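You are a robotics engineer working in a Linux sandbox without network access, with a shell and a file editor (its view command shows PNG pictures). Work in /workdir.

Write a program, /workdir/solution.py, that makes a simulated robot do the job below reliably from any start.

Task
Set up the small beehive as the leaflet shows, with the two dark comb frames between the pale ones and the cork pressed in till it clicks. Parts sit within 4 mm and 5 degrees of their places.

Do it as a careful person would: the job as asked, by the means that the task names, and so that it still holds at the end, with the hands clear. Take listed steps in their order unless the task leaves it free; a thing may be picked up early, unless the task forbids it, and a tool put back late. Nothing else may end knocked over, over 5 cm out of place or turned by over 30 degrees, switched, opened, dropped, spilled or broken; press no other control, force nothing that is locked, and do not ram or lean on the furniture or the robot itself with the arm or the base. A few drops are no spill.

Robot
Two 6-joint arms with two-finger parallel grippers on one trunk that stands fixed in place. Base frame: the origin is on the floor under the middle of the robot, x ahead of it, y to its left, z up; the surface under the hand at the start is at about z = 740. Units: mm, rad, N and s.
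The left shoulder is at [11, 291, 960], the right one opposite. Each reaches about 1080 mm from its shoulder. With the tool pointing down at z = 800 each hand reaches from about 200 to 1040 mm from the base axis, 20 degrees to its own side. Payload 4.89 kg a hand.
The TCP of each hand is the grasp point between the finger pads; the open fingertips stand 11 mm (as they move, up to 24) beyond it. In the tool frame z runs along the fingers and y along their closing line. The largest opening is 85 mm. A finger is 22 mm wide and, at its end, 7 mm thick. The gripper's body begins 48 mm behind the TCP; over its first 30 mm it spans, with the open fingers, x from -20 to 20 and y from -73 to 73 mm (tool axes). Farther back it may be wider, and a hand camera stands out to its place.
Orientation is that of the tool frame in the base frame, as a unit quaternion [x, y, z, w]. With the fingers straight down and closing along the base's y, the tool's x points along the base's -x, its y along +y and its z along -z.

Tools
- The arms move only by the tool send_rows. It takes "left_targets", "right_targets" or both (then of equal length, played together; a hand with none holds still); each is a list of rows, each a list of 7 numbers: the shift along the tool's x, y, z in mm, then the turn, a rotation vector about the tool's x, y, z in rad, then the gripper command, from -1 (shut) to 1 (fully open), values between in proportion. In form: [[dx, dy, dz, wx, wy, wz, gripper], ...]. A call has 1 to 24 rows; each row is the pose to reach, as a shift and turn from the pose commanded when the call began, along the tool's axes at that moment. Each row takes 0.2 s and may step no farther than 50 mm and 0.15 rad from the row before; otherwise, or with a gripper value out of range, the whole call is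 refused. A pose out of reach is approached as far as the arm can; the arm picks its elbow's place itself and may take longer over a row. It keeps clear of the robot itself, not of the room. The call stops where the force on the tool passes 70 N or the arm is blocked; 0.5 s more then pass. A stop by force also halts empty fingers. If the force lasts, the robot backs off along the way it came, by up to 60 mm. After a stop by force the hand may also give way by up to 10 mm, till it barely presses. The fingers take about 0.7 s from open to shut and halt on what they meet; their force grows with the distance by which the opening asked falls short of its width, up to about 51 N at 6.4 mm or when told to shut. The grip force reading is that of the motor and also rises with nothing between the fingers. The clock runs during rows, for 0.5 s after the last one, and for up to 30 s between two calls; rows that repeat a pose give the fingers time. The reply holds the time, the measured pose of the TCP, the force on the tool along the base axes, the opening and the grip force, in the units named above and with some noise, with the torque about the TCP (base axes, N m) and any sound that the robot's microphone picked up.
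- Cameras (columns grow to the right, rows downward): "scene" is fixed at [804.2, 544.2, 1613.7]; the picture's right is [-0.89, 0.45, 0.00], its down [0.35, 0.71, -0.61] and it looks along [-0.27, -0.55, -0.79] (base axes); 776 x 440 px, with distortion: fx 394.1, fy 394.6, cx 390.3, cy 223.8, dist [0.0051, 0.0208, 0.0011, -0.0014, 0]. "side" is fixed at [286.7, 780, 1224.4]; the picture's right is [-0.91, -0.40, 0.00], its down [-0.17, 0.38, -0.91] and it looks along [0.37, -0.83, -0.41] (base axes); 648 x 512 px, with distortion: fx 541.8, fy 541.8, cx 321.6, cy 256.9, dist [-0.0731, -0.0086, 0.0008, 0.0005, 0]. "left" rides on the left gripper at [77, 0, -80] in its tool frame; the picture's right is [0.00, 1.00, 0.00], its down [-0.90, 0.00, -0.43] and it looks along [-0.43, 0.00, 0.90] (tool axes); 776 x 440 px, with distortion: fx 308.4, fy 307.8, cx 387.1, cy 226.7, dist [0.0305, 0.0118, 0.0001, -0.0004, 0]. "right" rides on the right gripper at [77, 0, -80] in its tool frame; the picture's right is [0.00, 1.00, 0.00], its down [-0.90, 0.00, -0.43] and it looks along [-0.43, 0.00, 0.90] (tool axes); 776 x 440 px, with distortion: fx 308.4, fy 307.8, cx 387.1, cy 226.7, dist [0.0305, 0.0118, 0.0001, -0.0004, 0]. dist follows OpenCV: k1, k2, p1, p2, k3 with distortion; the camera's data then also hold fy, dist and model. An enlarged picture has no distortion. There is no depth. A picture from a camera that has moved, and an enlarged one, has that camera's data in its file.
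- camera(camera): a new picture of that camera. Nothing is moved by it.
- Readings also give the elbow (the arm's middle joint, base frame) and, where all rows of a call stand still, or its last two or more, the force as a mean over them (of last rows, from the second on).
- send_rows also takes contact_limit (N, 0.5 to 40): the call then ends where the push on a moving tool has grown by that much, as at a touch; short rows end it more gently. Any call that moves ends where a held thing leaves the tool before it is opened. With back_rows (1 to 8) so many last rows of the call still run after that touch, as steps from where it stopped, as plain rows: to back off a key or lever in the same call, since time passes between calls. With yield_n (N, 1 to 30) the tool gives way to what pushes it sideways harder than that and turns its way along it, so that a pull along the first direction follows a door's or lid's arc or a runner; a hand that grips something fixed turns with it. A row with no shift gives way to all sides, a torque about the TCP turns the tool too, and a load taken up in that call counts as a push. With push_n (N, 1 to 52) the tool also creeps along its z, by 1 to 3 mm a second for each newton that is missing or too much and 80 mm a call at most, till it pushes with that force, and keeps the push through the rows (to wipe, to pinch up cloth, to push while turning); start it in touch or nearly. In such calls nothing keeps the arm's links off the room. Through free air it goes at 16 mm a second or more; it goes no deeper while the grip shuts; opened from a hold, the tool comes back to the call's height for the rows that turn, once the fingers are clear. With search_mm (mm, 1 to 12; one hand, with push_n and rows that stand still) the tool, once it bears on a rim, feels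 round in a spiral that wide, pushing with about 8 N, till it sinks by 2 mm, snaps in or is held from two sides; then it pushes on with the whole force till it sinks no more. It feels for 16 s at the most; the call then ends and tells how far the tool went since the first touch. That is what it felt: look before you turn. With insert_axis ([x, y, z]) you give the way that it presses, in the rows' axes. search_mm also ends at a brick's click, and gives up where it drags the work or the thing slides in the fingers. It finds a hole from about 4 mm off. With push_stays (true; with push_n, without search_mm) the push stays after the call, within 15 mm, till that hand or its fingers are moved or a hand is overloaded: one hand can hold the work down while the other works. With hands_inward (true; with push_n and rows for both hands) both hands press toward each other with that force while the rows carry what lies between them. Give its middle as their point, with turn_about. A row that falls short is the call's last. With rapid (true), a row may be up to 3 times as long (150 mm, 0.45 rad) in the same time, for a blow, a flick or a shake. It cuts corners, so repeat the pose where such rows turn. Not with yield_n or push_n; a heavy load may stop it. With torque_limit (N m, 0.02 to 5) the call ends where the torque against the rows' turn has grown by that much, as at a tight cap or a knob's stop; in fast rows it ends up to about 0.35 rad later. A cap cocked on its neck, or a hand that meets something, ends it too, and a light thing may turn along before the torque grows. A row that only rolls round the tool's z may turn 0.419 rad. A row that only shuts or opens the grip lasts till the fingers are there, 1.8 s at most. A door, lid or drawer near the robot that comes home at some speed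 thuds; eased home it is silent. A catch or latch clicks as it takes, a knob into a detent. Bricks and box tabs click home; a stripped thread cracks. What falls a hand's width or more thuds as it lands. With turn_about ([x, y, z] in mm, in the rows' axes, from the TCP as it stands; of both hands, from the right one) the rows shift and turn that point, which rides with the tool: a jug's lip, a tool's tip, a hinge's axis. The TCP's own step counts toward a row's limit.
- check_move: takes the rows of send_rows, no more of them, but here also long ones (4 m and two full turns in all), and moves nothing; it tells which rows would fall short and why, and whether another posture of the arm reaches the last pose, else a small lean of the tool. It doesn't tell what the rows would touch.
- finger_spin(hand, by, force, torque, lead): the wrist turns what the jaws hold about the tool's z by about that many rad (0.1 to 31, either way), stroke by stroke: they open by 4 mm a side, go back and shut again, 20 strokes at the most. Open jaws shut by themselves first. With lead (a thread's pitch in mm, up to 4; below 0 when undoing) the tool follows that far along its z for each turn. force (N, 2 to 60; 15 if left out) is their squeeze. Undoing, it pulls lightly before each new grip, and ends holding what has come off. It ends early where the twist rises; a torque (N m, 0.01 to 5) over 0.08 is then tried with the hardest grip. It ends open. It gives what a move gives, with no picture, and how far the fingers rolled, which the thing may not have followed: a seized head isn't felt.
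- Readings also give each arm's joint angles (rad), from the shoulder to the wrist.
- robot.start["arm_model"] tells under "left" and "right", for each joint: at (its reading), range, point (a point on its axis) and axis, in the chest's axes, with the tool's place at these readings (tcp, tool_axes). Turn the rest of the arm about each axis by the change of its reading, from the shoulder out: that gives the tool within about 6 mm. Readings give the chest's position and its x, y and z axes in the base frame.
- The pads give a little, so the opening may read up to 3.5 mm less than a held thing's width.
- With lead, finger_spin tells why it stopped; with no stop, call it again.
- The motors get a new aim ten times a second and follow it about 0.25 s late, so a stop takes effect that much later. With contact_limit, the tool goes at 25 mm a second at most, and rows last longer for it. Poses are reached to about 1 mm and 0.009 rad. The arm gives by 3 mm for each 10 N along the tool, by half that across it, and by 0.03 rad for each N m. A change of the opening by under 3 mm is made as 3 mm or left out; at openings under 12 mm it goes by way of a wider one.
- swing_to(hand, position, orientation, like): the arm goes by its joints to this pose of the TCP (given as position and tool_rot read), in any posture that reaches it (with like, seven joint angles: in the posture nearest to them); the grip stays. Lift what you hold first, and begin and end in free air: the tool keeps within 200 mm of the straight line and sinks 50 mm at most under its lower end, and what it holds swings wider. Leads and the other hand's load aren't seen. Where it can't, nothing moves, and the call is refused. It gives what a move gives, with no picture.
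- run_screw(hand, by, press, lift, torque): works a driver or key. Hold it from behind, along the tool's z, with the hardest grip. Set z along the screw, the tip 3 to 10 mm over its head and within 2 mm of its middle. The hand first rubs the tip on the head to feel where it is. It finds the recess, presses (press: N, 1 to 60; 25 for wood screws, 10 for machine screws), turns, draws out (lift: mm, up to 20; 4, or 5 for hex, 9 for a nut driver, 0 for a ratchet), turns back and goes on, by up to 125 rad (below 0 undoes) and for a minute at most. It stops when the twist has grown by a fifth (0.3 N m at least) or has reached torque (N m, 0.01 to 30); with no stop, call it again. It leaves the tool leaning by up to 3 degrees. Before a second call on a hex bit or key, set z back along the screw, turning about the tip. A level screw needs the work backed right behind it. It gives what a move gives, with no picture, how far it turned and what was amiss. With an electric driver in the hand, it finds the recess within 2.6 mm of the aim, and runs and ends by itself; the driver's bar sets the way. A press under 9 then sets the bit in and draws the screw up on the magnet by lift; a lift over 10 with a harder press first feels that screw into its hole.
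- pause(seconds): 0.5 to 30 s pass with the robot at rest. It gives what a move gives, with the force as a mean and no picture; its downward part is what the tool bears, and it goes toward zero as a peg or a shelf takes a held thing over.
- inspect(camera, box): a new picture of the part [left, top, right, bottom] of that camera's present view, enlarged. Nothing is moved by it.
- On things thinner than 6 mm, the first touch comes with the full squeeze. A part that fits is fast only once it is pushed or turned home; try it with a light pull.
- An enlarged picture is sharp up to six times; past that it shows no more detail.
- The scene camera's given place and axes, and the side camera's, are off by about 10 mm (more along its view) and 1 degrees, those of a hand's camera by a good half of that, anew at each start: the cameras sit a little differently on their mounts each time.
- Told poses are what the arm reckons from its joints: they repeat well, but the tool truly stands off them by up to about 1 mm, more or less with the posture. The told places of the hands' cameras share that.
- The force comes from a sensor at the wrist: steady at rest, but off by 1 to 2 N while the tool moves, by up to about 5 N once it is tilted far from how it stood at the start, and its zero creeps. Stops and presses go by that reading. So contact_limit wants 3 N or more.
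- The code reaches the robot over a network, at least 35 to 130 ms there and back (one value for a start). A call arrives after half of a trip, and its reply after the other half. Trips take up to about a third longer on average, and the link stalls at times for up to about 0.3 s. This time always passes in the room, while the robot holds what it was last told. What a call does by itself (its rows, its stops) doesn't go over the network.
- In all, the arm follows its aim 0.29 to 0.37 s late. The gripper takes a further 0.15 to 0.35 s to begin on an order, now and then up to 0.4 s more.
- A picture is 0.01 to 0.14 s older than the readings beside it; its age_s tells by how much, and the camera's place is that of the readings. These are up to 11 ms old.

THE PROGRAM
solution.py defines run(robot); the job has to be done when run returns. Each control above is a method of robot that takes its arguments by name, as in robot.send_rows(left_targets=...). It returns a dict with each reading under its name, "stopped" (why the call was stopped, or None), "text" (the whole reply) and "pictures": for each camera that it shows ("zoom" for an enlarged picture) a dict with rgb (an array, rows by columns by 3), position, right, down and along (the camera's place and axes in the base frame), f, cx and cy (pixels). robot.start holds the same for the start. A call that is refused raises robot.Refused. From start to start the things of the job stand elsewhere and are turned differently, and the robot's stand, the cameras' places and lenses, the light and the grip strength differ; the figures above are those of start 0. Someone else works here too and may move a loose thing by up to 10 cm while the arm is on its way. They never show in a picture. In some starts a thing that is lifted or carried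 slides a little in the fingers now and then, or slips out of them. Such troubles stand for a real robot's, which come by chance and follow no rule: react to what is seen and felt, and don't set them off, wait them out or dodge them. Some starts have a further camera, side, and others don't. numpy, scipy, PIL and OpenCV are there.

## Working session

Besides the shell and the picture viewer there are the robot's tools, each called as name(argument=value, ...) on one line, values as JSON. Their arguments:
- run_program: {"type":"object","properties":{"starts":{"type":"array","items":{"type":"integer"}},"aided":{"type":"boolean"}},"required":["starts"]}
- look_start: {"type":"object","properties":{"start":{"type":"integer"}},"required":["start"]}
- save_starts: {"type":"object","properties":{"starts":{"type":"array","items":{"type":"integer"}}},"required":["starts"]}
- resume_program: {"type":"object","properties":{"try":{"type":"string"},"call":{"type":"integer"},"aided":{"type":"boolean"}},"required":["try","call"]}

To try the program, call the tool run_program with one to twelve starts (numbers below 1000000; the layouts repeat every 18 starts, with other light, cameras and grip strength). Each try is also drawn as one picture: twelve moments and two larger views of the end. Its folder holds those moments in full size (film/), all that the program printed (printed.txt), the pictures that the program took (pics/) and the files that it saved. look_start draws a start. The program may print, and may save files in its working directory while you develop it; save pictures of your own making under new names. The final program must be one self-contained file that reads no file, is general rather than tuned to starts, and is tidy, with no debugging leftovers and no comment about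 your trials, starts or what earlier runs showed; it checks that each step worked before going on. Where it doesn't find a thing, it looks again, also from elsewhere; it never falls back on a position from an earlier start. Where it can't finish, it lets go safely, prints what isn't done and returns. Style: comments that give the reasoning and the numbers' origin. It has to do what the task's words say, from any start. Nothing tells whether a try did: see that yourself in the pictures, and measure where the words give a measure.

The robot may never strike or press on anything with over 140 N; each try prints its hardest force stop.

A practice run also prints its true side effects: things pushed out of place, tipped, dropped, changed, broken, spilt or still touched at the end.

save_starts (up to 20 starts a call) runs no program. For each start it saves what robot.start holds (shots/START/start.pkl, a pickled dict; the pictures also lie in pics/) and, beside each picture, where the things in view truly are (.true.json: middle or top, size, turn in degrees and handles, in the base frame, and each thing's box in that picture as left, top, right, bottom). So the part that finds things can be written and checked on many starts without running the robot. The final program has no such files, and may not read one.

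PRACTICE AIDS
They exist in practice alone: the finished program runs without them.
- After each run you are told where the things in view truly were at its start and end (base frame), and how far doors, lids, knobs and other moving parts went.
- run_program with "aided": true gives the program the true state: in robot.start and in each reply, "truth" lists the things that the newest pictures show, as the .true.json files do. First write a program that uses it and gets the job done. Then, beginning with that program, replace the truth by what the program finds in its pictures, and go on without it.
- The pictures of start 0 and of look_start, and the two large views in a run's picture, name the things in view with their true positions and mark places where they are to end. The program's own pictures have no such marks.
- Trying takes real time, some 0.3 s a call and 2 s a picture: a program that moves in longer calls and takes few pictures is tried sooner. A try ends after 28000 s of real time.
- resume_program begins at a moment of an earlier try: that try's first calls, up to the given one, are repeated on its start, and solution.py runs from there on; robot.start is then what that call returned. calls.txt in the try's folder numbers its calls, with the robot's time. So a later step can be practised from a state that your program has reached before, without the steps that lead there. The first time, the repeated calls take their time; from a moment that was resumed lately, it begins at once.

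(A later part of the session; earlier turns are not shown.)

```bash
cd /workdir && cat src/50_scene.py src/55_parts.py
```

```text
# ---------------------------------------------------------------------------
# The scene: where things are, and how an arm gets about among them.
# ---------------------------------------------------------------------------

class Thing:
    """Something on the table. `rests` are the poses about the origin that it may be found in."""

    def __init__(self, name, model, rests=()):
        self.name, self.model, self.rests = name, model, rests
        self.surface = surface_points(model.solids)
        self.pose = None

    @property
    def middle(self):
        return place(self.pose, self.model.middle)


def about_middle(model, pose, change):
    """`pose`, changed along the base's axes about the thing's middle."""
    middle = place(pose, model.middle)
    return shift(*middle) @ change @ shift(*-middle) @ pose


def levelled(pose):
    """The pose of a thing that stands on the table, without the small tilt of a fit."""
    return shift(*pose[:2, 3], TABLE_Z) @ turn(z=heading(pose))


def over(spot, yaw):
    """The tool's pose that has a spot in the middle of its picture, clear of the fingers."""
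    return spot @ upright(0, 0, 190, yaw) @ shift(x=50)


# Places to look from, as (x, y, yaw in degrees) for the left hand; the right one mirrors them.
# From 410 mm up, a strip of 400 x 1000 mm is in view before the fingers, so the first two
# span an arm's half of the table. The first is also where an arm waits for the other.
LOOKOUTS = ((600, 470, -90), (600, 150, -90), (470, 300, 0), (700, 350, 0), (620, 250, 90),
            (720, 100, 160))
LOOKOUT_Z = 1150.0
# A right fit finds over 80 % of the outline in sight, a wrong one seldom 70 %.
GOOD_FIT = 0.75


class Scene:
    def __init__(self, robot):
        self.arms = left, right = Arm(robot, 'left'), Arm(robot, 'right')
        left.partner, right.partner = right, left
        self.box = Thing('hive box', BOX, spins())
        self.leaflet = Thing('leaflet', LEAFLET, [shift(z=TABLE_Z) @ turn(z=a * DEG)
                                                  for a in range(-130, -49, 8)])
        self.stand = Thing('stand', STAND, spins(through=180))
        self.rack = Thing('rack', RACK)
        self.things = [self.box, self.leaflet, self.stand, self.rack]

    def others(self, thing):
        return [(t.model, t.pose) for t in self.things if t.pose is not None and t is not thing]

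    # Finding things

    def search(self, thing, view, guesses=None, freedom=STANDING):
        """The best sound fit of the thing in a picture, away from all that is known already."""
        others, table = self.others(thing), table_top(view)

        def allowed(points):
            free = table.distance(points) < 10
            if thing is self.leaflet:
                return free & (points[:, 0] > self.box.pose[0, 3])
            for model, pose in others:
                local = place(inv(pose), points)
                if model is not RACK and model is not LEAFLET:
                    free &= ((local < model.low - 5) | (local > model.high + 5))[:, :2].any(1)
            return free

        if guesses is None:
            guesses = [pose for _, pose in colour_search(view, thing.model, thing.rests, allowed)]
        if thing.model in (BOX, GATE):
            # Their outlines look much alike from either end.
            guesses += [about_middle(thing.model, g, turn(z=np.pi)) for g in guesses]
        fits = [Fit([view], thing.model, guess, freedom, others=others) for guess in guesses]
        # The leaflet's foot is a mere strip, which slides along itself unless both ends show.
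        cover = 0.7 if thing is self.leaflet else 0.45
        fits = [fit for fit in fits if fit.quality > GOOD_FIT and fit.cover > cover
                and allowed(place(fit.pose, thing.model.middle)[None])[0]]
        return max(fits, key=lambda fit: fit.quality * fit.cover, default=None)

    def finds(self, thing, views, guesses=None):
        """The thing's fits in several pictures, best first."""
        fits = filter(None, (self.search(thing, view, guesses) for view in views))
        return sorted(fits, key=lambda fit: -fit.quality * fit.cover)

    def locate(self, thing, views):
        """Take the best find in one of the pictures that the others bear out."""
        for find in self.finds(thing, views):
            # From farther than 620 mm, edges are too often lost in the blur.
            middle = place(find.pose, thing.model.middle)
            near = [v for v in views if v is find.edges[0].view or norm(v.eye - middle) < 620]
            fit = Fit(near, thing.model, find.pose, STANDING, None, self.others(thing), 6)
            if fit.quality > GOOD_FIT - 0.15:
                thing.pose = fit.pose
                return True
        return False

    def refit(self, thing, view, freedom=STANDING, about=None, reaches=(6, 10, 24)):
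        """Update a known pose from a picture; tells whether the thing was seen.

        Half its outline, right where it was, is enough to confirm it: an edge is easily lost
        against a like colour. A far reach can land on a neighbour's edge, so it is tried only
        in doubt, and has to do clearly better.
        """
        def fit(sigma, reach):
            found = Fit([view], thing.model, thing.pose, sigma, about, self.others(thing), reach)
            return found.quality * (found.support >= 20), found.pose

        quality, pose = fit(np.minimum(freedom, NEARBY), 4)
        for reach in reaches:
            if quality < 0.92:
                farther = fit(freedom, reach)
                if farther[0] > max(GOOD_FIT, quality + 0.04):
                    quality, pose = farther
        if quality > 0.5:
            thing.pose = pose
        return quality > 0.5

    def lookout(self, arm, number):
        x, y, yaw = LOOKOUTS[number]
        return upright(x, arm.sign * y, LOOKOUT_Z, arm.sign * yaw * DEG)

    def look_around(self, arms):
        """Pictures from one lookout after the other, for as long as the caller wants more."""
        for number in range(len(LOOKOUTS)):
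            for arm in arms:
                self.go(arm, self.lookout(arm, number))
                yield arm.look()

    def look_down_on(self, spot, yaws):
        """Pictures of a spot (a level pose) from above, by the handiest empty hand first."""
        options = [(arm, over(spot, yaw)) for arm, yaw in product(self.arms, yaws) if not arm.held]
        rated = [(self.rate(arm, [pose], pose, FULLY_OPEN), arm, pose) for arm, pose in options]
        for score, arm, pose in sorted(rated, key=lambda option: -option[0]):
            if score > -np.inf:
                arm.opening = FULLY_OPEN
                self.go(arm, pose)
                yield arm.look()

    def calibrate(self, arm, far_view):
        """Find how the arm's camera truly sits, from pictures of the box.

        The wrist rolls through half a turn between three close pictures, so a wrong mount would
        show the box in three places. Two of them face the long walls, which tells the entrance
        side. The far picture adds the camera's turn about the tool's axis.
        """
        box = levelled(self.box.pose)
        poses = [over(box @ shift(z=RIM_Z), a * np.pi / 2) for a in range(4)]
        middle = min((0, 2), key=lambda a: abs(Posture(arm, poses[a]).roll))
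        views = []
        for pose in sorted([poses[middle - 1], poses[middle], poses[middle + 1]],
                           key=lambda pose: Posture(arm, pose).roll):
            # Half a turn may end just past the wrist's stop.
            excess = max(0, abs(Posture(arm, pose).roll) - ROLL_RANGE + 0.25)
            self.go(arm, pose @ turn(z=arm.sign * np.sign(Posture(arm, pose).roll) * excess))
            views.append(arm.look())

        def white_found(fits):
            return sum(e.colours.tolist().count('white') for fit in fits for e in fit.edges)

        fits = max(([Fit([view], BOX, box @ turn(z=twist), FREE, reach=24) for view in views]
                    for twist in (0, np.pi)), key=white_found)
        if min(fit.quality for fit in fits) < 0.6:
            raise Setback('the box was not where it had been seen')
        box = levelled(fits[1].pose)
        far = Fit([far_view], BOX, box, FREE, reach=16)
        edges = [fit.edges[0] for fit in fits + [far] if fit.quality > 0.6]

        def misfit(x):
            return np.concatenate([e.misfit(box @ motion(x[6:]), e.view.told @ motion(x[:6]))
                                   for e in edges])

        # The mount is told to about 6 mm, 10 mm along its view, and 0.6 degrees.
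        x, sigma = np.zeros(12), np.r_[6, 6, 10, [0.012] * 3, 50, 50, 0.3, 0.002, 0.002, 0.5]
        for scale in (8, 2, 0.6):
            x = solve(misfit, x, sigma, scale)
        if np.percentile(abs(misfit(x)), 80) > 0.8:
            raise Setback('the pictures of the box disagree')
        arm.mount, self.box.pose = motion(x[:6]), box @ motion(x[6:])
        return views

    # Getting about

    def clearance(self, arm, pose, opening, ignore=()):
        """The least distance from the wrist, the hand and what it holds to the things and to
        the other hand, up to 40 mm. Either arm may be in `ignore`, like a thing."""
        points = place(pose, hand_points(round(opening)))
        if arm.held and arm.held not in ignore:
            points = np.vstack([points, place(pose @ arm.grasp, arm.held.surface)])
        obstacles = [(t.model, t.pose) for t in self.things
                     if t.pose is not None and t is not arm.held and t not in ignore]
        if arm.partner not in ignore:
            obstacles.append((whole_hand(round(arm.partner.width)), arm.partner.pose))
        wrist, least = Posture(arm, pose).wrist, 40.0
        for model, at in obstacles:
            back = inv(at)
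            local = place(back, points)
            local = local[((local > model.low - least) & (local < model.high + least)).all(1)]
            least = min(least, model.distance(local).min(initial=least),
                        model.distance(place(back, wrist)).min() - WRIST_RADIUS)
        return least

    def rate(self, arm, poses, tight=None, opening=None, ignore=()):
        """How well an arm suits these poses: 0.35 rad to its limits and 15 mm round the hand
        at the `tight` pose are plenty; beyond that, less winding and reaching is better."""
        postures = [Posture(arm, pose) for pose in poses]
        spare = min(p.spare for p in postures)
        if spare < 0.08:
            return -np.inf
        clear = 15 if tight is None else self.clearance(arm, tight, opening, [arm.partner, *ignore])
        effort = sum(abs(p.roll) + p.wrist[0, 1] * -arm.sign / 300 for p in postures) / len(poses)
        return -np.inf if clear < 1 else min(spare / 0.35, 1) + min(clear / 15, 1) - 0.1 * effort

    def route_clearance(self, arm, stops, enough):
        """The least clearance along a route; it ends early at one that isn't `enough`."""
        least = 40.0
        for start, end in zip([arm.pose] + stops, stops):
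            line = Line(arm, start, end, wound=True)
            for share in np.linspace(0, 1, int(line.rows * 1.5) + 2)[1:]:
                pose = line.at(share)
                if Posture(arm, pose).spare < 0:
                    return -np.inf
                least = min(least, self.clearance(arm, pose, arm.opening))
                if least <= enough:
                    return least
        return least

    def go(self, arm, end, alone=True):
        """Move to a pose by the most direct route that keeps 30 mm from all things, or as much
        as its ends do. The other arm is parked first, unless the two work together."""
        if alone:
            self.park(arm.partner)
        wanted = min(32, *(self.clearance(arm, p, arm.opening) for p in (arm.pose, end))) - 2
        routes = [[end]]
        for inward, z in product((0, 80, 200), (950, 1020, 1100, 1180)):
            over = [shift(-inward * (p[0, 3] > 600), 0, max(0, z - p[2, 3])) @ p
                    for p in (arm.pose, end)]
            routes.append(over + [end])
        best, clearest = None, 2
        for route in routes:
            clear = self.route_clearance(arm, route, clearest)
            if clear > clearest:
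                best, clearest = route, clear
            if clear >= wanted:
                best = route
                break
        if best is None:
            raise Setback(f'no clear way for the {arm.side} arm')
        for stop in best:
            if gap(arm.pose, stop)[0] > 2 or gap(arm.pose, stop)[1] > DEG:
                arm.move(stop, wound=True)

    def park(self, arm):
        if gap(arm.pose, self.lookout(arm, 0))[0] > 10:
            self.go(arm, self.lookout(arm, 0), alone=False)


# ---------------------------------------------------------------------------
# The parts: how each is gripped, and where it goes.
# ---------------------------------------------------------------------------

class Grip:
    """A way to hold a part where it is `width` wide.

    The fingertips end at `tip` (part frame). The tool points down the part's z, turned by `yaw`
    and then swung by `swing` about the part's x. The fingers come with `room` mm on each side.
    `drawback` counts against the grip when one is chosen.
    """

    def __init__(self, tip, width, yaw, swing=0.0, room=9.0, drawback=0.0):
        self.pose = (shift(*tip) @ turn(x=swing) @ upright(0, 0, 0, yaw)
                     @ shift(z=-fingertips(width)))
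        self.width, self.opening, self.drawback = width, width + 2 * room, drawback


class Part(Thing):
    """A thing to be built in.

    It is put in with one of `grips`, at one of its `seats` (box frame), which are alike but for
    a turn. `first_grips` serve to pick it up and pass it to the other hand where it doesn't lie
    the right way for those. It is lined up at each of `checks`, heights above the seat that lie
    a few mm over an edge on which it could catch. A part that hides the box is first held
    `aside` (tool axes). The fingertips go no lower than `finger_floor` (box frame).
    """

    def __init__(self, name, model, rests, grips, seat, checks, turns=2, first_grips=(),
                 aside=((0, 0, 0),), finger_floor=0.0):
        super().__init__(name, model, rests)
        self.grips, self.first_grips, self.checks = grips, first_grips, checks
        self.aside, self.finger_floor = aside, finger_floor
        self.seats = [seat @ turn(z=2 * np.pi * k / turns) for k in range(turns)]
        self.seat, self.home, self.done = None, None, False


ALONG_X, ALONG_Y = (-np.pi / 2, np.pi / 2), (0, np.pi)  # the yaws that close along these axes


def frame_part(name, model, notch_x):
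    # Only 7 mm lie between the first notch's frame and the liner, too little for a finger:
    # that frame is let go when the fingertips are 1 mm over the liner, and sinks the last bit.
    cramped, seat_z = notch_x == NOTCH_X[0], NOTCH_Z - 80
    return Part(name, model, spins(shift(z=RACK_HANG_Z), 180, 10),
                [Grip((0, 0, 84 if cramped else 82), 22, yaw) for yaw in ALONG_X],
                shift(notch_x, 0, seat_z), (RIM_Z - seat_z + 8, RIM_Z - NOTCH_Z + 3),
                finger_floor=LEDGE_Z + 1 if cramped else 0)


def gate_part():
    # It lies on its knob, 74.5 degrees from upright, so only its back can be got at, and that
    # has to go against the box: one hand picks it up by the edges, the other takes the knob.
    lying = 74.5 * DEG
    by_edges = [Grip((0, -4 - depth, z), 40, yaw, lean * DEG - lying, room,
                     (7 - depth + 9 - room + abs(z - 40) / 4 + abs(lean) / 5) / 40)
                for depth, z, yaw, lean, room
                in product((7, 4), (30, 36, 42), ALONG_X, (0, -15, 15, -28, 28), (9, 4))]
    # The hand leans away from the wall. Its camera sees the guides only from the knob's side.
    by_knob = [Grip((0, -17, 71), 20, yaw, 12 * DEG, drawback=drawback)
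               for yaw, drawback in zip(ALONG_X, (1, 0))]
    return Part('gate', GATE, spins(shift(y=42, z=3.5) @ turn(x=lying)), by_knob,
                shift(GUIDES_X, WALL_Y - 0.4, FLOOR_Z), (GUIDES_TOP_Z - FLOOR_Z + 4,), 1, by_edges)


def parts():
    """The parts in the leaflet's order."""
    return [
        frame_part('first pale frame', PALE_FRAME, NOTCH_X[0]),
        frame_part('second pale frame', PALE_FRAME, NOTCH_X[3]),
        frame_part('first dark frame', DARK_FRAME, NOTCH_X[1]),
        frame_part('second dark frame', DARK_FRAME, NOTCH_X[2]),
        Part('feeder', FEEDER, spins(through=180), [Grip((0, 0, 76), 12, yaw) for yaw in ALONG_Y],
             shift(BAY_X, 0, FLOOR_Z), (RIM_Z - FLOOR_Z + 10, LEDGE_Z - FLOOR_Z + 3)),
        gate_part(),
        # Gripped along its length, the board lets the camera look past its edge at the rim.
        Part('crown board', BOARD, spins(through=180),
             [Grip((0, 0, 10), 44, yaw) for yaw in ALONG_X],
             shift(z=LEDGE_Z), (RIM_Z - LEDGE_Z + 4,), aside=[(-25, 0, -50)]),
        Part('cork', CORK, spins(through=1), [Grip((0, 0, 16), 34, k * np.pi / 4) for k in range(8)],
             shift(z=LEDGE_Z + 24 - 14), (18,), turns=8),
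        Part('roof', ROOF, spins(through=180), [Grip((0, 0, 74), 18, yaw) for yaw in ALONG_Y],
             shift(z=104), (28,), aside=[(0, -190, -20), (0, 190, -20)]),
    ]
```

```bash
cd /workdir && cat src/60_task.py; cat dev/hooks.py dev/lib.py dev/build.sh dev/resume.sh
```

```text
# ---------------------------------------------------------------------------
# The job.
# ---------------------------------------------------------------------------

# How freely a held part may sit, along the tool's axes: the pads fix its y and two of its
# turns, but it may slide along them and swing about the closing line.
IN_HAND = np.array([8, 0.7, 8, 0.006, 0.15, 0.01])
# A part is first looked at from this far back, where the fingers don't hide it.
STAND_OFF = 110.0
# The hands meet here: in the middle, in easy reach of both, and well above all things.
MEETING = (520.0, 0.0, 1010.0)
# Where a part catches, it is tried again so far aside (box axes); the play is 1 mm.
NUDGES = ((0, 0), (0, 0), (0, 1), (0, -1), (1, 0), (-1, 0))
ATTEMPTS = 5


def best_of(options, trouble):
    """The option, given as (score, ...), with the highest score."""
    score, *best = max(options, key=lambda option: option[0], default=[-np.inf])
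    if score == -np.inf:
        raise Setback(trouble)
    return best


def meetings(giver, first, second):
    """Poses of a part at which the two hands on it form a V, each on its own side."""
    a, b = -first.pose[:3, 2], -second.pose[:3, 2]
    up, across = (a + b) / norm(a + b), giver.sign * (a - b) / norm(a - b)
    attitude = np.eye(4)
    attitude[:3, :3] = np.cross(across, up), across, up
    return [shift(*MEETING) @ turn(z=yaw * DEG) @ turn(x=tilt * DEG) @ attitude
            @ shift(*-second.pose[:3, 3]) for yaw, tilt in product((0, -30, 30), (0, -15, 15))]


class Job(Scene):
    def __init__(self, robot):
        super().__init__(robot)
        self.parts = parts()
        self.things += self.parts
        self.pale, self.dark, self.frames = self.parts[:2], self.parts[2:4], self.parts[:4]
        self.feeder, self.gate, self.board, self.cork, self.roof = self.parts[4:]

    # Taking stock

    def survey(self):
        views = []
        for arm in self.arms:
            own = []
            for view in self.look_around([arm]):
                own.append(view)
                # Before the calibration the table may seem 8 mm and half a degree off.
                fit = self.search(self.box, view, freedom=np.array([50, 50, 8, 0.01, 0.01, 0.5]))
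                if fit and len(own) > 1:
                    self.box.pose = fit.pose
                    own += self.calibrate(arm, view)
                    break
            for view in own:
                view.pose = view.told @ arm.mount
            views += own
        more = self.look_around(self.arms)
        while self.take_stock(views):
            views = [next(more)]

    def take_stock(self, views):
        """Find what is still missing in these pictures; returns what stays missing."""
        # The large and plain things come first, as they may hide or mimic the others.
        for thing in (self.roof, self.feeder, self.leaflet, self.rack, self.board, self.gate,
                      self.stand, self.cork):
            if thing.pose is None:
                self.find_rack(views) if thing is self.rack else self.locate(thing, views)
        return [thing for thing in self.things if thing.pose is None]

    def find_rack(self, views):
        """The frames are hard to tell from the rack's wood but from straight above. A dark one
        shows where to look."""
        for find in self.finds(self.dark[0], views)[:3]:
            spot = levelled(find.pose) @ shift(z=RACK_HANG_Z + DARK_FRAME.high[2])
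            for view in islice(self.look_down_on(spot, ALONG_X), 2):
                if self.read_rack(view, find.pose):
                    return

    def read_rack(self, view, dark_guess):
        """Find the four slots in a row, about a dark frame, that hold two frames of each kind."""
        dark = max((Fit([view], DARK_FRAME, dark_guess, STANDING, reach=r) for r in (6, 10, 24)),
                   key=lambda fit: fit.quality)
        slots = {k: dark.pose @ shift(RACK_PITCH * k) for k in range(-3, 4)}
        quality = {(k, model): Fit([view], model, slots[k], NEARBY / 2, reach=4).quality
                   for k, model in product(slots, (PALE_FRAME, DARK_FRAME))}
        rows = [[*pale, *(k for k in row if k not in pale)]
                for row in (range(first, first + 4) for first in range(-3, 1))
                for pale in combinations(row, 2)]

        def worst(row):
            return min(quality[k, frame.model] for k, frame in zip(row, self.frames))

        row = max(rows, key=worst)
        print({k: (round(quality[k, PALE_FRAME], 2), round(quality[k, DARK_FRAME], 2)) for k in slots}, row)
        if dark.quality < GOOD_FIT or worst(row) < 0.55:
            return False
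        for k, frame in zip(row, self.frames):
            frame.pose = slots[k]
        self.rack.pose = levelled(dark.pose @ shift(RACK_PITCH * np.mean(row)))
        return True

    def see_box(self, view, reaches=(6, 10, 24)):
        """Measure the box anew; what is built in goes with it."""
        seen = self.refit(self.box, view, reaches=reaches)
        for part in self.parts:
            if part.done:
                part.pose = self.box.pose @ part.seat
        return seen

    # Planning

    def takings(self, part, grips):
        """The ways to pick a part up where it lies, as (score, arm, grip), best first."""
        options = []
        for arm, grip in product(self.arms, grips):
            pick = part.pose @ grip.pose
            # The arm is true to about 1 mm, so the fingertips stay 2 mm over the table.
            if pick[2, 2] < -0.5 and place(pick, hand_points(grip.width))[:, 2].min() > TABLE_Z + 2:
                poses = [pick, pick @ shift(z=-STAND_OFF)]
                score = self.rate(arm, poses, pick, grip.opening, [part]) - grip.drawback
                options.append((score, arm, grip))
        return sorted((o for o in options if o[0] > -np.inf), key=lambda option: -option[0])

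    def putting(self, part, arm, grip):
        """The seat that suits this arm and grip best, as (score, seat)."""
        options = []
        for seat in part.seats:
            put = self.box.pose @ seat @ grip.pose
            above = shift(z=part.checks[0] + 30) @ put
            options.append((self.rate(arm, [put, above], above, grip.width, [part]), seat))
        return max(options, key=lambda option: option[0])

    def passings(self, part, giver, first):
        """The ways to pass a part on, as (score, the other hand's grip, the part's pose)."""
        options, taker = [], giver.partner
        for second in part.grips:
            fingers = place(inv(first.pose) @ second.pose, hand_points(round(second.opening)))
            clear = whole_hand(round(first.width + 7)).distance(fingers).min()
            score = self.putting(part, taker, second)[0] - second.drawback + min(clear / 15, 1)
            for pose in meetings(giver, first, second) if clear > 5 and score > -np.inf else ():
                taking = [pose @ second.pose @ shift(z=-back) for back in (0, STAND_OFF)]
                options.append((score + self.rate(giver, [pose @ first.pose])
                                + self.rate(taker, taking), second, pose))
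        return options

    def plan(self, part):
        """The arm and the grip to pick a part up with, that suit the whole way best."""
        options = [(score + self.putting(part, arm, grip)[0], arm, grip)
                   for score, arm, grip in self.takings(part, part.grips)]
        if not any(score > -np.inf for score, _, _ in options):
            takings = self.takings(part, part.first_grips)
            for hand in self.arms:
                for score, arm, grip in [taking for taking in takings if taking[1] is hand][:16]:
                    options += [(score + way[0], arm, grip) for way in self.passings(part, arm, grip)]
        return best_of(options, f'no arm can take the {part.name} as it lies')

    # Fetching

    def close_in(self, arm, part, grip, freedom=STANDING):
        """Grip a part, after a look from afar and one from close by."""
        arm.opening = grip.opening
        for back in (STAND_OFF, 35):
            pose = part.pose @ grip.pose @ shift(z=-back)
            self.go(arm, pose, alone=not arm.partner.held) if back == STAND_OFF else arm.move(pose)
            if not self.refit(part, arm.look(), freedom):
                raise Setback(f'the {part.name} is not where it was')
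        arm.move(part.pose @ grip.pose @ shift(z=-28))
        if arm.feel(part.pose @ grip.pose, careful=0, limit=6):
            raise Setback(f'the fingers met something beside the {part.name}')
        arm.take(part, grip.width)
        arm.used = grip

    def fetch(self, part):
        arm, grip = self.plan(part)
        self.close_in(arm, part, grip)
        part.home = part.pose
        # A frame has to come out of the rack, the rest only off the table.
        arm.move(shift(z=125 if part in self.frames else 50) @ arm.pose)
        self.see_held(arm, arm.look())
        return arm

    def hand_over(self, giver):
        part, taker = giver.held, giver.partner
        grip, pose = best_of(self.passings(part, giver, giver.used),
                             f'the {part.name} cannot be passed on')
        self.go(giver, pose @ inv(giver.grasp))
        self.see_held(giver, giver.look())
        # The two arms agree to about 1 mm and a degree.
        self.close_in(taker, part, grip, np.array([3, 3, 3, 0.03, 0.03, 0.03]))
        giver.held = None
        giver.grip(giver.used.width + 12)
        giver.back_off(STAND_OFF)
        self.see_held(taker, taker.look())
        return taker

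    def see_held(self, arm, view):
        """Measure how the part sits in the fingers."""
        part, freedom = arm.held, IN_HAND.copy()
        if part is self.board:
            freedom[5] = 0.1  # its collar is round
        if not self.refit(part, view, freedom, arm.pose):
            raise Setback(f'the {part.name} does not sit in the fingers as it did')
        arm.grasp = inv(arm.pose) @ part.pose

    # Building in

    def goal(self, arm, height, nudge=(0, 0)):
        """The tool's pose that holds its part this high over the seat."""
        return self.box.pose @ shift(*nudge, height) @ arm.held.seat @ inv(arm.grasp)

    def height(self, part):
        return (inv(self.box.pose @ part.seat) @ part.pose)[2, 3]

    def bring(self, arm):
        """Carry the part to the box, and make sure that this stands where it did."""
        part = arm.held
        part.seat = self.putting(part, arm, arm.used)[1]
        poses = [self.goal(arm, part.checks[0] + 30) @ shift(*aside) for aside in part.aside]
        self.go(arm, max(poses, key=lambda pose: self.rate(arm, [pose], pose, arm.width)))
        view = arm.look()
        self.see_held(arm, view)
        self.box.pose = levelled(self.box.pose)
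        if not self.see_box(view):
            raise Setback('the box is not where it was')

    def line_up(self, arm, height, nudge):
        """Hold the part over its seat; part and box are measured in the same picture, so
        the errors of the camera's and the arm's place drop out."""
        for _ in range(3):
            arm.move(self.goal(arm, height, nudge))
            view = arm.look()
            self.see_held(arm, view)
            self.see_box(view, ())
            off, askew = gap(arm.held.pose, self.goal(arm, height, nudge) @ arm.grasp)
            if off < 2 and askew < 1 * DEG:
                return

    def lower(self, arm, check, below):
        """Take the part from one height down to the next, or, if that is 0, onto its seat."""
        part = arm.held
        for nudge in NUDGES:
            self.line_up(arm, check, nudge)
            tips = place(inv(self.box.pose) @ self.goal(arm, 0), (0, 0, fingertips(arm.width)))
            # It is aimed 4 mm under the seat, so that the touch tells when it is there.
            lowest = max(below or -4, part.finger_floor - tips[2])
            if part is self.roof: lowest = -30
            touched = arm.feel(self.goal(arm, lowest, nudge), careful=12)
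            print('   lowered', part.name, touched, round(self.height(part), 1), 'lowest', round(lowest, 1))
            if part is self.cork or part is self.roof: return
            if not touched or self.height(part) < max(lowest, 0) + 2.5:
                return
        raise Setback(f'the {part.name} catches {self.height(part):.0f} mm above its seat')

    def press_cork(self, arm):
        reply = arm.send([arm.aim] * 3, push_n=48, search_mm=3)
        print(reply['text'], reply.keys(), self.height(self.cork))
        self.see_held(arm, arm.look())

    def put_in(self, arm):
        part = arm.held
        self.bring(arm)
        if len(part.aside) > 1:
            self.go(arm, self.goal(arm, part.checks[0] + 30))
        for check, below in zip(part.checks, (*part.checks[1:], 0)):
            self.lower(arm, check, below)
        if part is self.cork:
            self.press_cork(arm)
        arm.release()
        arm.back_off(STAND_OFF)
        self.check_seated(part, arm.look())

    def check_seated(self, part, view):
        self.see_box(view, [6])
        seat = self.box.pose @ part.seat
        fit = Fit([view], part.model, seat, np.array([3, 3, 5, 0.03, 0.03, 0.03]), None,
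                  self.others(part), 4)
        print('   SEATED', part.name, round(fit.quality, 2), _ps(inv(seat) @ fit.pose))
        part.pose, part.done = seat, True

    def build_in(self, part):
        arm = next((arm for arm in self.arms if arm.held), None) or self.fetch(part)
        if arm.used not in part.grips:
            arm = self.hand_over(arm)
        self.put_in(arm)

    def assemble(self):
        for part in self.parts:
            if not part.done:
                self.build_in(part)
        for arm in self.arms:
            self.park(arm)


def run(robot):
    job = Job(robot)
    job.survey()
    job.assemble()

# ===== DEV HOOKS =====
import time as _t, pickle as _p, os as _os, base64 as _b64, zlib as _z
np.set_printoptions(precision=2,suppress=True,linewidth=200)
class DEV: n=0; truth={}; views=[]; t=0; calls=0; job=None; quiet=False; t0=_t.time()
import builtins as _bi, sys as _sys
_LOG=open('log.txt','w') if _os.path.basename(_os.getcwd())!='workdir' else _sys.stdout
def print(*a,**k):
    _bi.print(*a,**{**k,'file':_LOG}); _LOG.flush()
def _ps(T):
    w=rotvec(T@turn(z=-heading(T)))/DEG
    return f'({T[0,3]:.1f},{T[1,3]:.1f},{T[2,3]:.1f} h{heading(T)/DEG:.1f} t{w[0]:.1f},{w[1]:.1f})'
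def _flush():
    for v in DEV.views:
        im=v.rgb.copy()
        for f,m in v.fits[-3:] if len(v.fits)<8 else [a for a in v.fits if a[0].quality>GOOD_FIT and a[0].cover>.45]:
            idx,_=m.visible(place(inv(f.pose),v.eye))
            for u in v.project(place(f.pose,m.points[idx])):
                if abs(u).max()<5000: cv2.circle(im,(int(round(u[0])),int(round(u[1]))),0,(255,0,255),-1)
            for e in f.edges:
                if e.view is v:
                    for u,r in zip(e.pixels,e.misfit(f.pose)): cv2.circle(im,(int(round(u[0])),int(round(u[1]))),1,(0,255,0) if abs(r)<1.2 else (255,0,0),-1)
        if len(v.fits)!=v.drawn: cv2.imwrite(f'v{v.n:03d}.jpg',im[...,::-1],[1,88]); v.drawn=len(v.fits)
    DEV.views=DEV.views[-12:]
_vi=View.__init__
def _vinit(self,picture,mount,table,near=()):
    _vi(self,picture,mount,table,near); self.rgb=picture['rgb']; self.n=DEV.n; DEV.n+=1; self.fits=[]; self.drawn=-1
    _flush(); DEV.views.append(self)
    J=DEV.job
    _p.dump(dict(pic={k:(cv2.imencode('.png',x)[1] if k=='rgb' else x) for k,x in picture.items()},mount=mount,table=table,
        hands=[(a.side,a.pose,a.width) for a in J.arms],poses={t.name:t.pose for t in J.things},truth=list(DEV.truth.get('now',[])),call=DEV.calls),open(f'v{self.n:03d}.pkl','wb'))
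View.__init__=_vinit
_fi=Fit.__init__
def _finit(self,views,model,guess,*a,**k):
    _fi(self,views,model,guess,*a,**k)
    for v in views: v.fits.append((self,model))
    if not DEV.quiet:
        name=[n for n,m in globals().items() if m is model][0]; d=gap(guess,self.pose)
        print(f'     v{views[-1].n} {name} q{self.quality:.2f} n{self.support} c{self.cover:.2f} moved {d[0]:.1f}mm {d[1]/DEG:.1f}deg {_ps(self.pose)}')
Fit.__init__=_finit
def _wrap(cls,name,after=None,quiet=False,show=True):
    if not hasattr(cls,name): return
    f=getattr(cls,name)
    def g(self,*a,**k):
        if show: print(f'[{DEV.calls} t{DEV.t:.0f}] {name}',*[getattr(x,'name',getattr(x,'side',_ps(x) if getattr(x,'shape',0)==(4,4) else f'v{x.n}' if isinstance(x,View) else np.round(x,1) if isinstance(x,(float,int,tuple)) and not(isinstance(x,tuple) and x and not np.isscalar(x[0])) else '')) for x in a])
        q=DEV.quiet; DEV.quiet=q or quiet
        try: r=f(self,*a,**k)
        finally: DEV.quiet=q
        if after: after(self,r,*a)
        return r
    setattr(cls,name,g)
def _found(self,r,thing,view,*a):
    if r: print(f'     search {thing.name} v{view.n} q{r.quality:.2f} n{r.support} c{r.cover:.2f} {_ps(r.pose)} mid {place(r.pose,thing.model.middle)}')
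_wrap(Scene,'search',_found,True,False)
_wrap(Scene,'locate',lambda s,r,t,*a:print('  locate',t.name,r,r and t.middle),show=False)
_wrap(Scene,'calibrate',lambda s,r,arm,*a:print('   mount',arm.mount[:3,3],rotvec(arm.mount)/DEG,'box',_ps(s.box.pose)))
def _held(s,r,arm,*a):
    print('     grasp',arm.grasp[:3,3],'axis tilt',arm.grasp[:2,2]/DEG,'width',arm.width,end='')
    p=arm.held
    if p.seat is not None:
        e=inv(s.box.pose@p.seat)@p.pose; print('  vs seat',e[:3,3],rotvec(e)/DEG,end='')
    print()
_wrap(Job,'see_held',_held,show=False)
for _n in 'fetch close_in put_in bring line_up hand_over press_cork recover find_again check_seated lower find_rack put_back'.split(): _wrap(Job,_n)
_wrap(Scene,'go')
_wrap(Job,'read_rack',quiet=True)
_wrap(Job,'plan',lambda s,r,p:print('   plan',r[0].side,_ps(r[1].pose),r[1].opening,r[1].drawback),show=False)
class _Spy:
    def __init__(s,r): s._r=r; s.start=r.start; s.Refused=r.Refused
    def __getattr__(s,name):
        f=getattr(s._r,name)
        def g(**k):
            DEV.calls+=1
            r=f(**k)
            if 'truth' in r: DEV.truth['now']=r['truth']
            if 'time' in r: DEV.t=r['time']
            side='left' if 'left_targets' in k else 'right'
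            snd=[l for l in r['text'].split('\n') if 'sound' in l.lower() or 'hear' in l.lower()]
            if name=='send_rows' and (r['stopped'] or snd or len(k)>1):
                print(f'     #{DEV.calls}',side,{a:b for a,b in k.items() if 'targets' not in a},'rows',len(k[side+'_targets']),'asked',np.array(k[side+'_targets'][-1][:3]),'at',r[side+'_position'],'F',r[side+'_ft_force'],'T',r[side+'_ft_torque'],'w',r[side+'_gripper_width'],'STOP' if r['stopped'] else '',r['stopped'] or '',snd or '')
            return r
        return g
def _state(J):
    return dict(things={t.name:{k:v for k,v in vars(t).items() if k in('pose','seat','done','home')} for t in J.things},
      arms=[dict(opening=a.opening,mount=a.mount,table=a.table,held=a.held and a.held.name,grasp=a.grasp,held_width=a.held_width,used=(a.held.grips+list(a.held.first_grips)).index(a.used) if a.held and a.used else None) for a in J.arms])
def _save(J):
    _p.dump(_state(J),open(f'state{DEV.calls:03d}.pkl','wb'))
_ji=Job.__init__
def _jinit(self,robot):
    _ji(self,robot); DEV.job=self
Job.__init__=_jinit
def _load(J,S):
    for t in J.things: vars(t).update(S['things'][t.name])
    for a,d in zip(J.arms,S['arms']):
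        vars(a).update(d); a.held=next((t for t in J.things if t.name==d['held']),None)
        a.used=(a.held.grips+list(a.held.first_grips))[d['used']] if a.held else None
for _n in ('fetch','put_in','hand_over'):
    if hasattr(Job,_n):
        def _mk(f):
            def g(self,*a,**k): _save(self); return f(self,*a,**k)
            return g
        setattr(Job,_n,_mk(getattr(Job,_n)))
_run=run
def run(robot):
    try: (dev_run if 'dev_run' in globals() else _run)(_Spy(robot))
    except Exception:
        import traceback; traceback.print_exc(file=_LOG); _bi.print('CRASH',repr(_sys.exc_info()[1]))
    _flush(); _LOG.flush(); _bi.print('END calls',DEV.calls,'pics',DEV.n,'sim',DEV.t,'real',round(_t.time()-DEV.t0),'cpu',round(_t.process_time()))
import sys,pickle,json,time,glob
sys.path.insert(0,'/workdir/dev')
for f in sorted(glob.glob('/workdir/src/*.py')): exec(compile(open(f).read(),f,'exec'))
from mont import mont
np.set_printoptions(precision=2,suppress=True,linewidth=200)
def overlay(v,rgb,items=(),fits=(),near=False):
    im=rgb.copy()
    for m,T in items:
        idx,_=m.visible(place(inv(T),v.eye))
        for u in v.project(place(T,m.points[idx])):
            if abs(u).max()<5000: cv2.circle(im,(int(round(u[0])),int(round(u[1]))),1,(255,0,255),-1)
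    if near:
        for m,T in v.near:
            for s in m.solids:
                P=place(T,s.corners)
                if ((P-v.eye)@v.pose[:3,2]).min()>5: cv2.polylines(im,[cv2.convexHull(v.project(P).astype(np.int32))],True,(0,255,255),1)
    for f in fits:
        for e in f.edges:
            if e.view is v:
                for u,r in zip(e.pixels,e.misfit(f.pose)): cv2.circle(im,(int(round(u[0])),int(round(u[1]))),1,(0,255,0) if abs(r)<1.2 else (255,0,0),-1)
    return im
PAL={'blue':(0,0,255),'red':(255,0,0),'green':(0,255,0),'yellow':(255,255,0),'wood':(230,170,110),'brown':(120,50,0),'white':(255,255,255)}
def labels(v):
    im=np.zeros(v.lab.shape,np.uint8)+60
    for c,p in PAL.items(): im[v.mask(c)>0]=p
    return im
def truth(s):
    T={}
    for c in ['scene','side','left','right']:
        for t in json.load(open(f'/workdir/shots/{s}/pics/000_{c}.true.json'))['things']: T[(t['name'],tuple(t['centre']))]=t
    return list(T.values())
def shot(s,h):
    st=pickle.load(open(f'/workdir/shots/{s}/start.pkl','rb'))
    p=dict(st['pictures'][h]); K=np.array([[p['f'],0,p['cx']],[0,p['fy'],p['cy']],[0,0,1]]); K2=K.copy(); K2[1,1]=p['f']
    p['rgb']=cv2.undistort(p['rgb'],K,np.array(p['dist']),None,K2)
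    T=shift(*st[h+'_position']); T[:3,:3]=Rotation.from_quat(st[h+'_tool_rot']).as_matrix()
    return View(p,np.eye(4),table_colour(p['rgb']),[(hand_model(85),T)]),p['rgb']
def rundir(n):
    a,*b=str(n).split(':'); return glob.glob(f'/workdir/runs/{int(a):03d}_start'+(b[0] if b else '*'))[0]
def load(n,i,mount=None):
    d=pickle.load(open(f'{rundir(n)}/v{i:03d}.pkl','rb')); p=d['pic']; p['rgb']=cv2.imdecode(p['rgb'],1)
    side,pose,w=min(d['hands'],key=lambda h:norm(h[1][:3,3]-p['position']))
    v=View(p,d['mount'] if mount is None else mount[side],d['table'],[(hand_model(round(w)),pose)]); v.rgb=p['rgb']; v.d=d; v.side=side; v.tool=pose; v.n=i
    return v
def ps(T):
    w=rotvec(T@turn(z=-heading(T)))/DEG
    return f'({T[0,3]:.1f},{T[1,3]:.1f},{T[2,3]:.1f} h{heading(T)/DEG:.1f} t{w[0]:.1f},{w[1]:.1f})'
class FakeRobot:
    start=pickle.load(open('/workdir/shots/0/start.pkl','rb'))
def zoom(v,model,pose,box,k=4,pts=True):
    l,t,r,b=box; im=cv2.resize(v.rgb[t:b,l:r],None,fx=k,fy=k,interpolation=cv2.INTER_CUBIC)
    im=(255*(im/255.)**0.7).astype(np.uint8)
    if pts:
        idx,_=model.visible(place(inv(pose),v.eye))
        for u in v.project(place(pose,model.points[idx])):
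            if abs(u).max()<5000: cv2.circle(im,(int(round((u[0]-l+.5)*k-.5)),int(round((u[1]-t+.5)*k-.5))),1,(255,0,255),-1)
    return im
def save(im,name='a'): cv2.imwrite(f'/workdir/pics/{name}.png',im[...,::-1])
#!/bin/bash
# usage: build.sh [final | extra.py ...]
cd /workdir
if [ "$1" = final ]; then cat src/*.py > solution.py; else cat src/*.py dev/hooks.py "$@" > solution.py; fi
python3 -c "import ast;ast.parse(open('solution.py').read())"; wc -l solution.py
#!/bin/bash
# usage: resume.sh RUN:START CALL [body]  -> builds solution.py that goes on from that state
cd /workdir
python3 - "$@" <<'P'
import sys,glob,base64,pickle,zlib
r,s=sys.argv[1].split(':'); d=glob.glob(f'/workdir/runs/{int(r):03d}_start{s}')[0]
b=base64.b64encode(zlib.compress(open(f'{d}/state{int(sys.argv[2]):03d}.pkl','rb').read())).decode()
body=sys.argv[3] if len(sys.argv)>3 else 'J.assemble()'
open('/workdir/dev/_res.py','w').write(f'''
def dev_run(robot):
    robot.start={{'chest position':[0,0,960],'chest axes':np.eye(3),**robot.start}}
    robot.start['pictures']={{s:{{'rgb':np.zeros((440,776,3))}} for s in ('left','right')}}
    DEV.calls={int(sys.argv[2])}
    J=Job(robot); _load(J,_p.loads(_z.decompress(_b64.b64decode('{b}'))))
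    {body}
''')
print(d.split('/')[-1])
P
dev/build.sh dev/_res.py
```

```bash
cd /workdir && cat dev/t6.py dev/t8.py dev/t4.py dev/vm.py dev/log.sh; ls runs; dev/log.sh 11:8 | tail -60
```

```text
exec(open('/workdir/dev/lib.py').read())
def gm(kx,ky,k0,k1,px,c):
    plate = Solid([(side * x, y, z) for side in (-1, 1) for y in (-4, 0) for x, z in ((px-c, 0), (px, c), (px, 88))], 'yellow')
    return Model([block(kx, (-ky, -4), (k0, k1), 'yellow'), plate], 2)
V=[load('11:8',i) for i in range(7,13)]
for v in V: v.near=v.near+[(hand_model(round(w)),p) for s,p,w in v.d['hands'] if s!=v.side]
def cost(p,show=False):
    m=gm(*p); c=[]
    for v in V:
        f=Fit([v],m,v.d['poses']['gate'],FREE/5,reach=6)
        r=f.edges[0].misfit(f.pose); c.append(np.minimum(r**2,2).mean())
        if show: print(f'q{f.quality:.2f} n{f.support} rms {c[-1]**.5:.2f}',ps(f.pose),'tilt',np.arccos(f.pose[2,2])/DEG,'lowest',place(f.pose,m.solids[0].corners)[:,2].min(),place(f.pose,m.solids[1].corners)[:,2].min(),(inv(v.tool)@f.pose)[:3,3])
    return np.mean(c)
p=np.array([11,23,68,88,20,2.5]); best=cost(p)
for step in (1,0.5,0.25):
    for k in (0,1,2,3,5,0,1,2,3):
        for d in (step,-step):
            while True:
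                q=p.copy(); q[k]+=d
                if q[5]<.3: break
                c=cost(q)
                if c<best: best,p=c,q
                else: break
    print(p,best)
cost(p,True)
print([(t['size'],t['centre']) for t in V[0].d['truth'] if 'gate' in t['name']])
m=gm(*p); ims=[]
for v,b in ((V[2],(300,155,450,365)),(V[5],(310,130,460,340))):
    ims.append(zoom(v,m,Fit([v],m,v.d['poses']['gate'],FREE/5,reach=6).pose,b,4))
save(np.hstack(ims))
v=load('11:8',5); f=v.d['poses']['feeder']
for z in (3,8,15,30,60): print(z,[v.logs[tuple(v.project(place(f,[s*21,y,z])).astype(int)[::-1])] for s in [np.sign(place(inv(f),v.eye)[0])] for y in (-55,0,55)])
exec(open('/workdir/dev/lib.py').read())
import re
log=[]
_f=Fit.__init__
def g(self,*a,**k): _f(self,*a,**k); log.append(f'{self.quality:.2f}')
Fit.__init__=g
for r in sys.argv[1:]:
    J=Job(FakeRobot); L=open(rundir(r)+'/log.txt').read().split('\n'); last=None
    for n,l in enumerate(L):
        m=re.match(r'\[\d+ t\d+\] fetch (.*)',l)
        if m: part=next(p for p in J.parts if p.name==m[1]); grasp=None; print('\n',r,part.name,end=': ')
        if l.startswith('     grasp'):
            v=load(r,int(L[n-1].split()[0][1:]))
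            for t in J.things: t.pose=v.d['poses'][t.name]
            if grasp is not None: part.pose=v.tool@grasp
            arm=J.arms[0]; arm.held=part; arm.pose=v.tool; log.clear()
            try: J.see_held(arm,v)
            except Setback: print('FAIL',end='')
            grasp=arm.grasp; print(f'v{v.n}',grasp[:3,3].round(1),(grasp[0,2]/DEG).round(1),'/'.join(log),end=' | ')
exec(open('/workdir/dev/lib.py').read())
for s in (0,1,2,3,4,5,6,7,10,11,12):
    S=pickle.load(open(glob.glob(rundir(f'8:{s}')+'/state*')[0],'rb'))
    J=Job(FakeRobot)
    for t in J.things: vars(t).update(S['things'][t.name])
    J.feeder.pose=None
    t0=time.time()
    tk=J.takings(J.gate,J.gate.first_grips)
    try:
        arm,g=J.plan(J.gate)
        pick=J.gate.pose@g.pose
        sc,g2,pose=max(J.passings(J.gate,arm,g),key=lambda o:o[0])
        print(s,len(tk),f'{time.time()-t0:.1f}s',arm.side,'open',g.opening,'draw',g.drawback,'lean',round(np.arccos(-pick[2,2])/DEG),'clear',round(J.clearance(arm,pick,g.opening,[J.gate,arm.partner]),1),'spare',round(Posture(arm,pick).spare,2),'cam up' if g.pose[2,0]>0 else 'cam down','| second',g2.drawback,'spares',round(Posture(arm,pose@g.pose).spare,2),round(Posture(arm.partner,pose@g2.pose).spare,2),round(Posture(arm.partner,J.box.pose@J.gate.seats[0]@g2.pose).spare,2),(pose@g.pose)[:3,2],(pose@g2.pose)[:3,2])
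    except Setback as e: print(s,len(tk),e)
print(J.gate.grips[0].pose)
import sys,cv2,glob
sys.path.insert(0,'/workdir/dev')
from mont import mont
ims=[];lab=[]
for a in sys.argv[1:]:
    if ':' in a:
        r,s=a.split(':'); d=glob.glob(f'/workdir/runs/{int(r):03d}_start{s or "*"}')[0]; tag=s
    else: ims.append(cv2.imread(f'{d}/v{int(a):03d}.jpg')[...,::-1]); lab.append(f'{tag}:{a}')
mont(ims,'/workdir/pics/a.png',labels=lab)
#!/bin/bash
# log.sh RUN:START -> compact log
d=$(ls -d /workdir/runs/$(printf %03d ${1%%:*})_start${1##*:}); grep -v "^  File\|^    [a-z~^].*[(^]\|Traceback\|^    [ ~^]*$\|^     search\|  locate" $d/log.txt | sed 's/the force on the tool changed by as much.*/touch/; s/; the commanded pose.*//; s/contact_limit/cl/' | cut -c1-${2:-190}
002_start0
003_start7
004_start8
005_start8
006_start8
007_start8
008_start0
008_start1
008_start10
008_start11
008_start12
008_start2
008_start3
008_start4
008_start5
008_start6
008_start7
008_start9
009_start1
009_start13
009_start14
009_start8
010_start8
011_start8
     v4 FEEDER q0.59 n110 c0.48 moved 0.3mm 0.3deg (669.4,-95.7,874.6 h-94.4 t-0.3,-0.1)
     v4 FEEDER q0.57 n106 c0.46 moved 0.8mm 0.2deg (669.6,-95.4,873.7 h-94.4 t0.2,-0.2)
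     v4 FEEDER q0.58 n109 c0.48 moved 0.3mm 0.3deg (669.5,-95.7,874.4 h-94.5 t-0.2,-0.0)
     grasp [  0.6   -0.34 100.99] axis tilt [-0.05 -0.06] width 12.0  vs seat [ -0.56   0.41 123.09] [ 0.04 -0.2  -0.08]
     v4 BOX q1.00 n34 c0.27 moved 0.2mm 0.1deg (674.7,-22.7,739.4 h-94.3 t-0.1,-0.1)
     #154 left {'cl': 5} rows 11 asked [-0.44 -0.24 15.49] at [668.8, -96.4, 959.2] F [-0.3, -0.9, -0.4] T [0.14, -0.05, 0.0] w 12.0   
   lowered feeder False 106.6 lowest 107.0
[154 t316] lower left 107.0 0
[154 t316] line_up left 107.0 [0 0]
     v5 FEEDER q0.58 n108 c0.47 moved 0.2mm 0.1deg (668.5,-96.2,858.4 h-94.4 t-0.2,-0.1)
     v5 FEEDER q0.58 n108 c0.47 moved 0.2mm 0.2deg (668.6,-96.2,858.3 h-94.4 t-0.1,-0.1)
     v5 FEEDER q0.56 n104 c0.45 moved 0.3mm 0.3deg (668.6,-96.1,858.1 h-94.5 t-0.1,-0.0)
     v5 FEEDER q0.56 n104 c0.45 moved 0.3mm 0.3deg (668.6,-96.1,858.2 h-94.5 t-0.1,-0.0)
     grasp [  0.73  -0.32 100.87] axis tilt [-0.14 -0.09] width 12.0  vs seat [  0.01  -0.5  106.86] [ 0.02 -0.05 -0.1 ]
     v5 BOX q1.00 n34 c0.27 moved 0.1mm 0.1deg (674.7,-22.8,739.4 h-94.3 t-0.2,-0.1)
     #157 left {'cl': 5} rows 24 asked [ 0.17  0.16 92.  ] at [669.8, -96.8, 867.5] F [-0.2, -0.2, 0.0] T [0.09, -0.02, 0.03] w 12.0   
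     #158 left {'cl': 5} rows 11 asked [ 0.08 -0.14 18.97] at [670.0, -96.8, 852.5] F [-0.3, -0.8, 0.0] T [0.1, -0.13, -0.01] w 12.0 STOP stopped in row 11 (left hand): touch
   lowered feeder True -0.0 lowest -4
[161 t330] check_seated feeder v6
     v6 BOX q1.00 n70 c0.56 moved 0.7mm 0.1deg (674.8,-22.1,739.4 h-94.3 t-0.2,-0.2)
     v6 FEEDER q0.74 n98 c0.43 moved 3.5mm 2.5deg (668.8,-92.9,749.9 h-94.4 t2.3,0.1)
   SEATED feeder 0.74 (-3.0,-0.8,-1.7 h-0.2 t-0.5,2.5)
[161 t330] fetch gate
   plan left (-0.0,10.8,48.1 h-90.0 t0.0,143.3) 58 0.0125
[161 t330] close_in left gate 
[161 t330] go left (638.2,535.8,878.1 h-39.2 t-139.5,113.7)
     v7 GATE q0.82 n119 c0.82 moved 2.0mm 0.1deg (606.4,563.0,745.0 h50.8 t47.1,57.7)
     v7 GATE q0.78 n113 c0.78 moved 2.0mm 0.1deg (606.5,563.0,745.1 h50.7 t47.2,57.7)
     v7 GATE q0.78 n113 c0.78 moved 2.0mm 0.1deg (606.5,563.0,745.1 h50.7 t47.2,57.6)
     v7 GATE q0.78 n113 c0.78 moved 2.0mm 0.1deg (606.5,563.0,745.0 h50.7 t47.2,57.7)
     v8 GATE q0.82 n119 c0.82 moved 1.3mm 0.0deg (606.2,562.9,743.7 h50.8 t47.1,57.7)
     v8 GATE q0.82 n119 c0.82 moved 1.3mm 0.0deg (606.2,562.9,743.7 h50.8 t47.1,57.7)
     v8 GATE q0.82 n119 c0.82 moved 1.3mm 0.0deg (606.2,562.9,743.7 h50.8 t47.1,57.7)
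     v8 GATE q0.81 n118 c0.81 moved 1.3mm 0.0deg (606.2,562.9,743.7 h50.8 t47.1,57.6)
     #168 left {'cl': 6} rows 7 asked [ 0.17 -0.06 28.  ] at [639.2, 535.3, 767.1] F [-0.2, -0.6, 0.1] T [0.1, -0.03, 0.01] w 58.3   
     v9 GATE q0.74 n99 c0.68 moved 0.7mm 0.6deg (605.4,562.7,793.1 h51.1 t47.1,58.2)
     v9 GATE q0.74 n99 c0.68 moved 0.7mm 0.6deg (605.4,562.7,793.1 h51.1 t47.1,58.2)
     v9 GATE q0.74 n99 c0.68 moved 0.7mm 0.6deg (605.4,562.7,793.1 h51.1 t47.1,58.2)
     v9 GATE q0.74 n99 c0.68 moved 0.7mm 0.6deg (605.4,562.7,793.1 h51.1 t47.1,58.2)
     grasp [-43.26  -0.12  23.81] axis tilt [55.39 -0.18] width 40.0
[171 t350] hand_over left
[171 t350] go left (542.7,39.7,974.5 h-120.5 t79.3,135.0)
     v10 GATE q0.81 n108 c0.74 moved 1.0mm 0.4deg (544.0,40.7,923.7 h-30.1 t14.4,-8.2)
     v10 GATE q0.80 n106 c0.73 moved 1.0mm 0.4deg (544.0,40.7,923.7 h-30.1 t14.4,-8.2)
     v10 GATE q0.81 n108 c0.74 moved 1.0mm 0.4deg (544.0,40.6,923.7 h-30.1 t14.4,-8.2)
     v10 GATE q0.80 n107 c0.74 moved 1.0mm 0.4deg (544.0,40.6,923.7 h-30.1 t14.4,-8.2)
     grasp [-43.8   -0.15  24.61] axis tilt [55.46 -0.33] width 40.0
[174 t357] close_in right gate  
[174 t357] go right (494.0,-46.7,1104.9 h-120.1 t-87.5,-150.8)
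     v11 GATE q0.88 n143 c0.82 moved 0.9mm 0.7deg (544.5,40.9,924.5 h-30.7 t14.0,-8.3)
     v11 GATE q0.89 n143 c0.82 moved 0.9mm 0.7deg (544.5,40.9,924.4 h-30.7 t14.0,-8.3)
     v11 GATE q0.89 n143 c0.82 moved 0.9mm 0.7deg (544.6,40.9,924.3 h-30.7 t14.0,-8.3)
     v11 GATE q0.89 n144 c0.82 moved 0.9mm 0.8deg (544.5,40.9,924.4 h-30.8 t14.0,-8.3)
     v12 GATE q0.78 n127 c0.73 moved 0.4mm 1.0deg (544.5,41.1,924.2 h-29.8 t13.7,-8.1)
     v12 GATE q0.84 n136 c0.78 moved 0.6mm 1.4deg (544.6,41.3,924.1 h-29.4 t13.7,-8.0)
     v12 GATE q0.83 n135 c0.77 moved 0.5mm 1.3deg (544.5,41.2,924.2 h-29.5 t13.7,-8.1)
     v12 GATE q0.84 n136 c0.78 moved 0.5mm 1.3deg (544.5,41.3,924.1 h-29.5 t13.7,-8.0)
     #180 right {'cl': 6} rows 7 asked [ 0.24  0.13 27.95] at [521.5, 0.5, 1009.8] F [0.4, 0.9, -0.5] T [-0.1, 0.06, 0.01] w 37.6   
    J.assemble()
<run_path>.Setback: the grip on the gate is 22 mm wide
```

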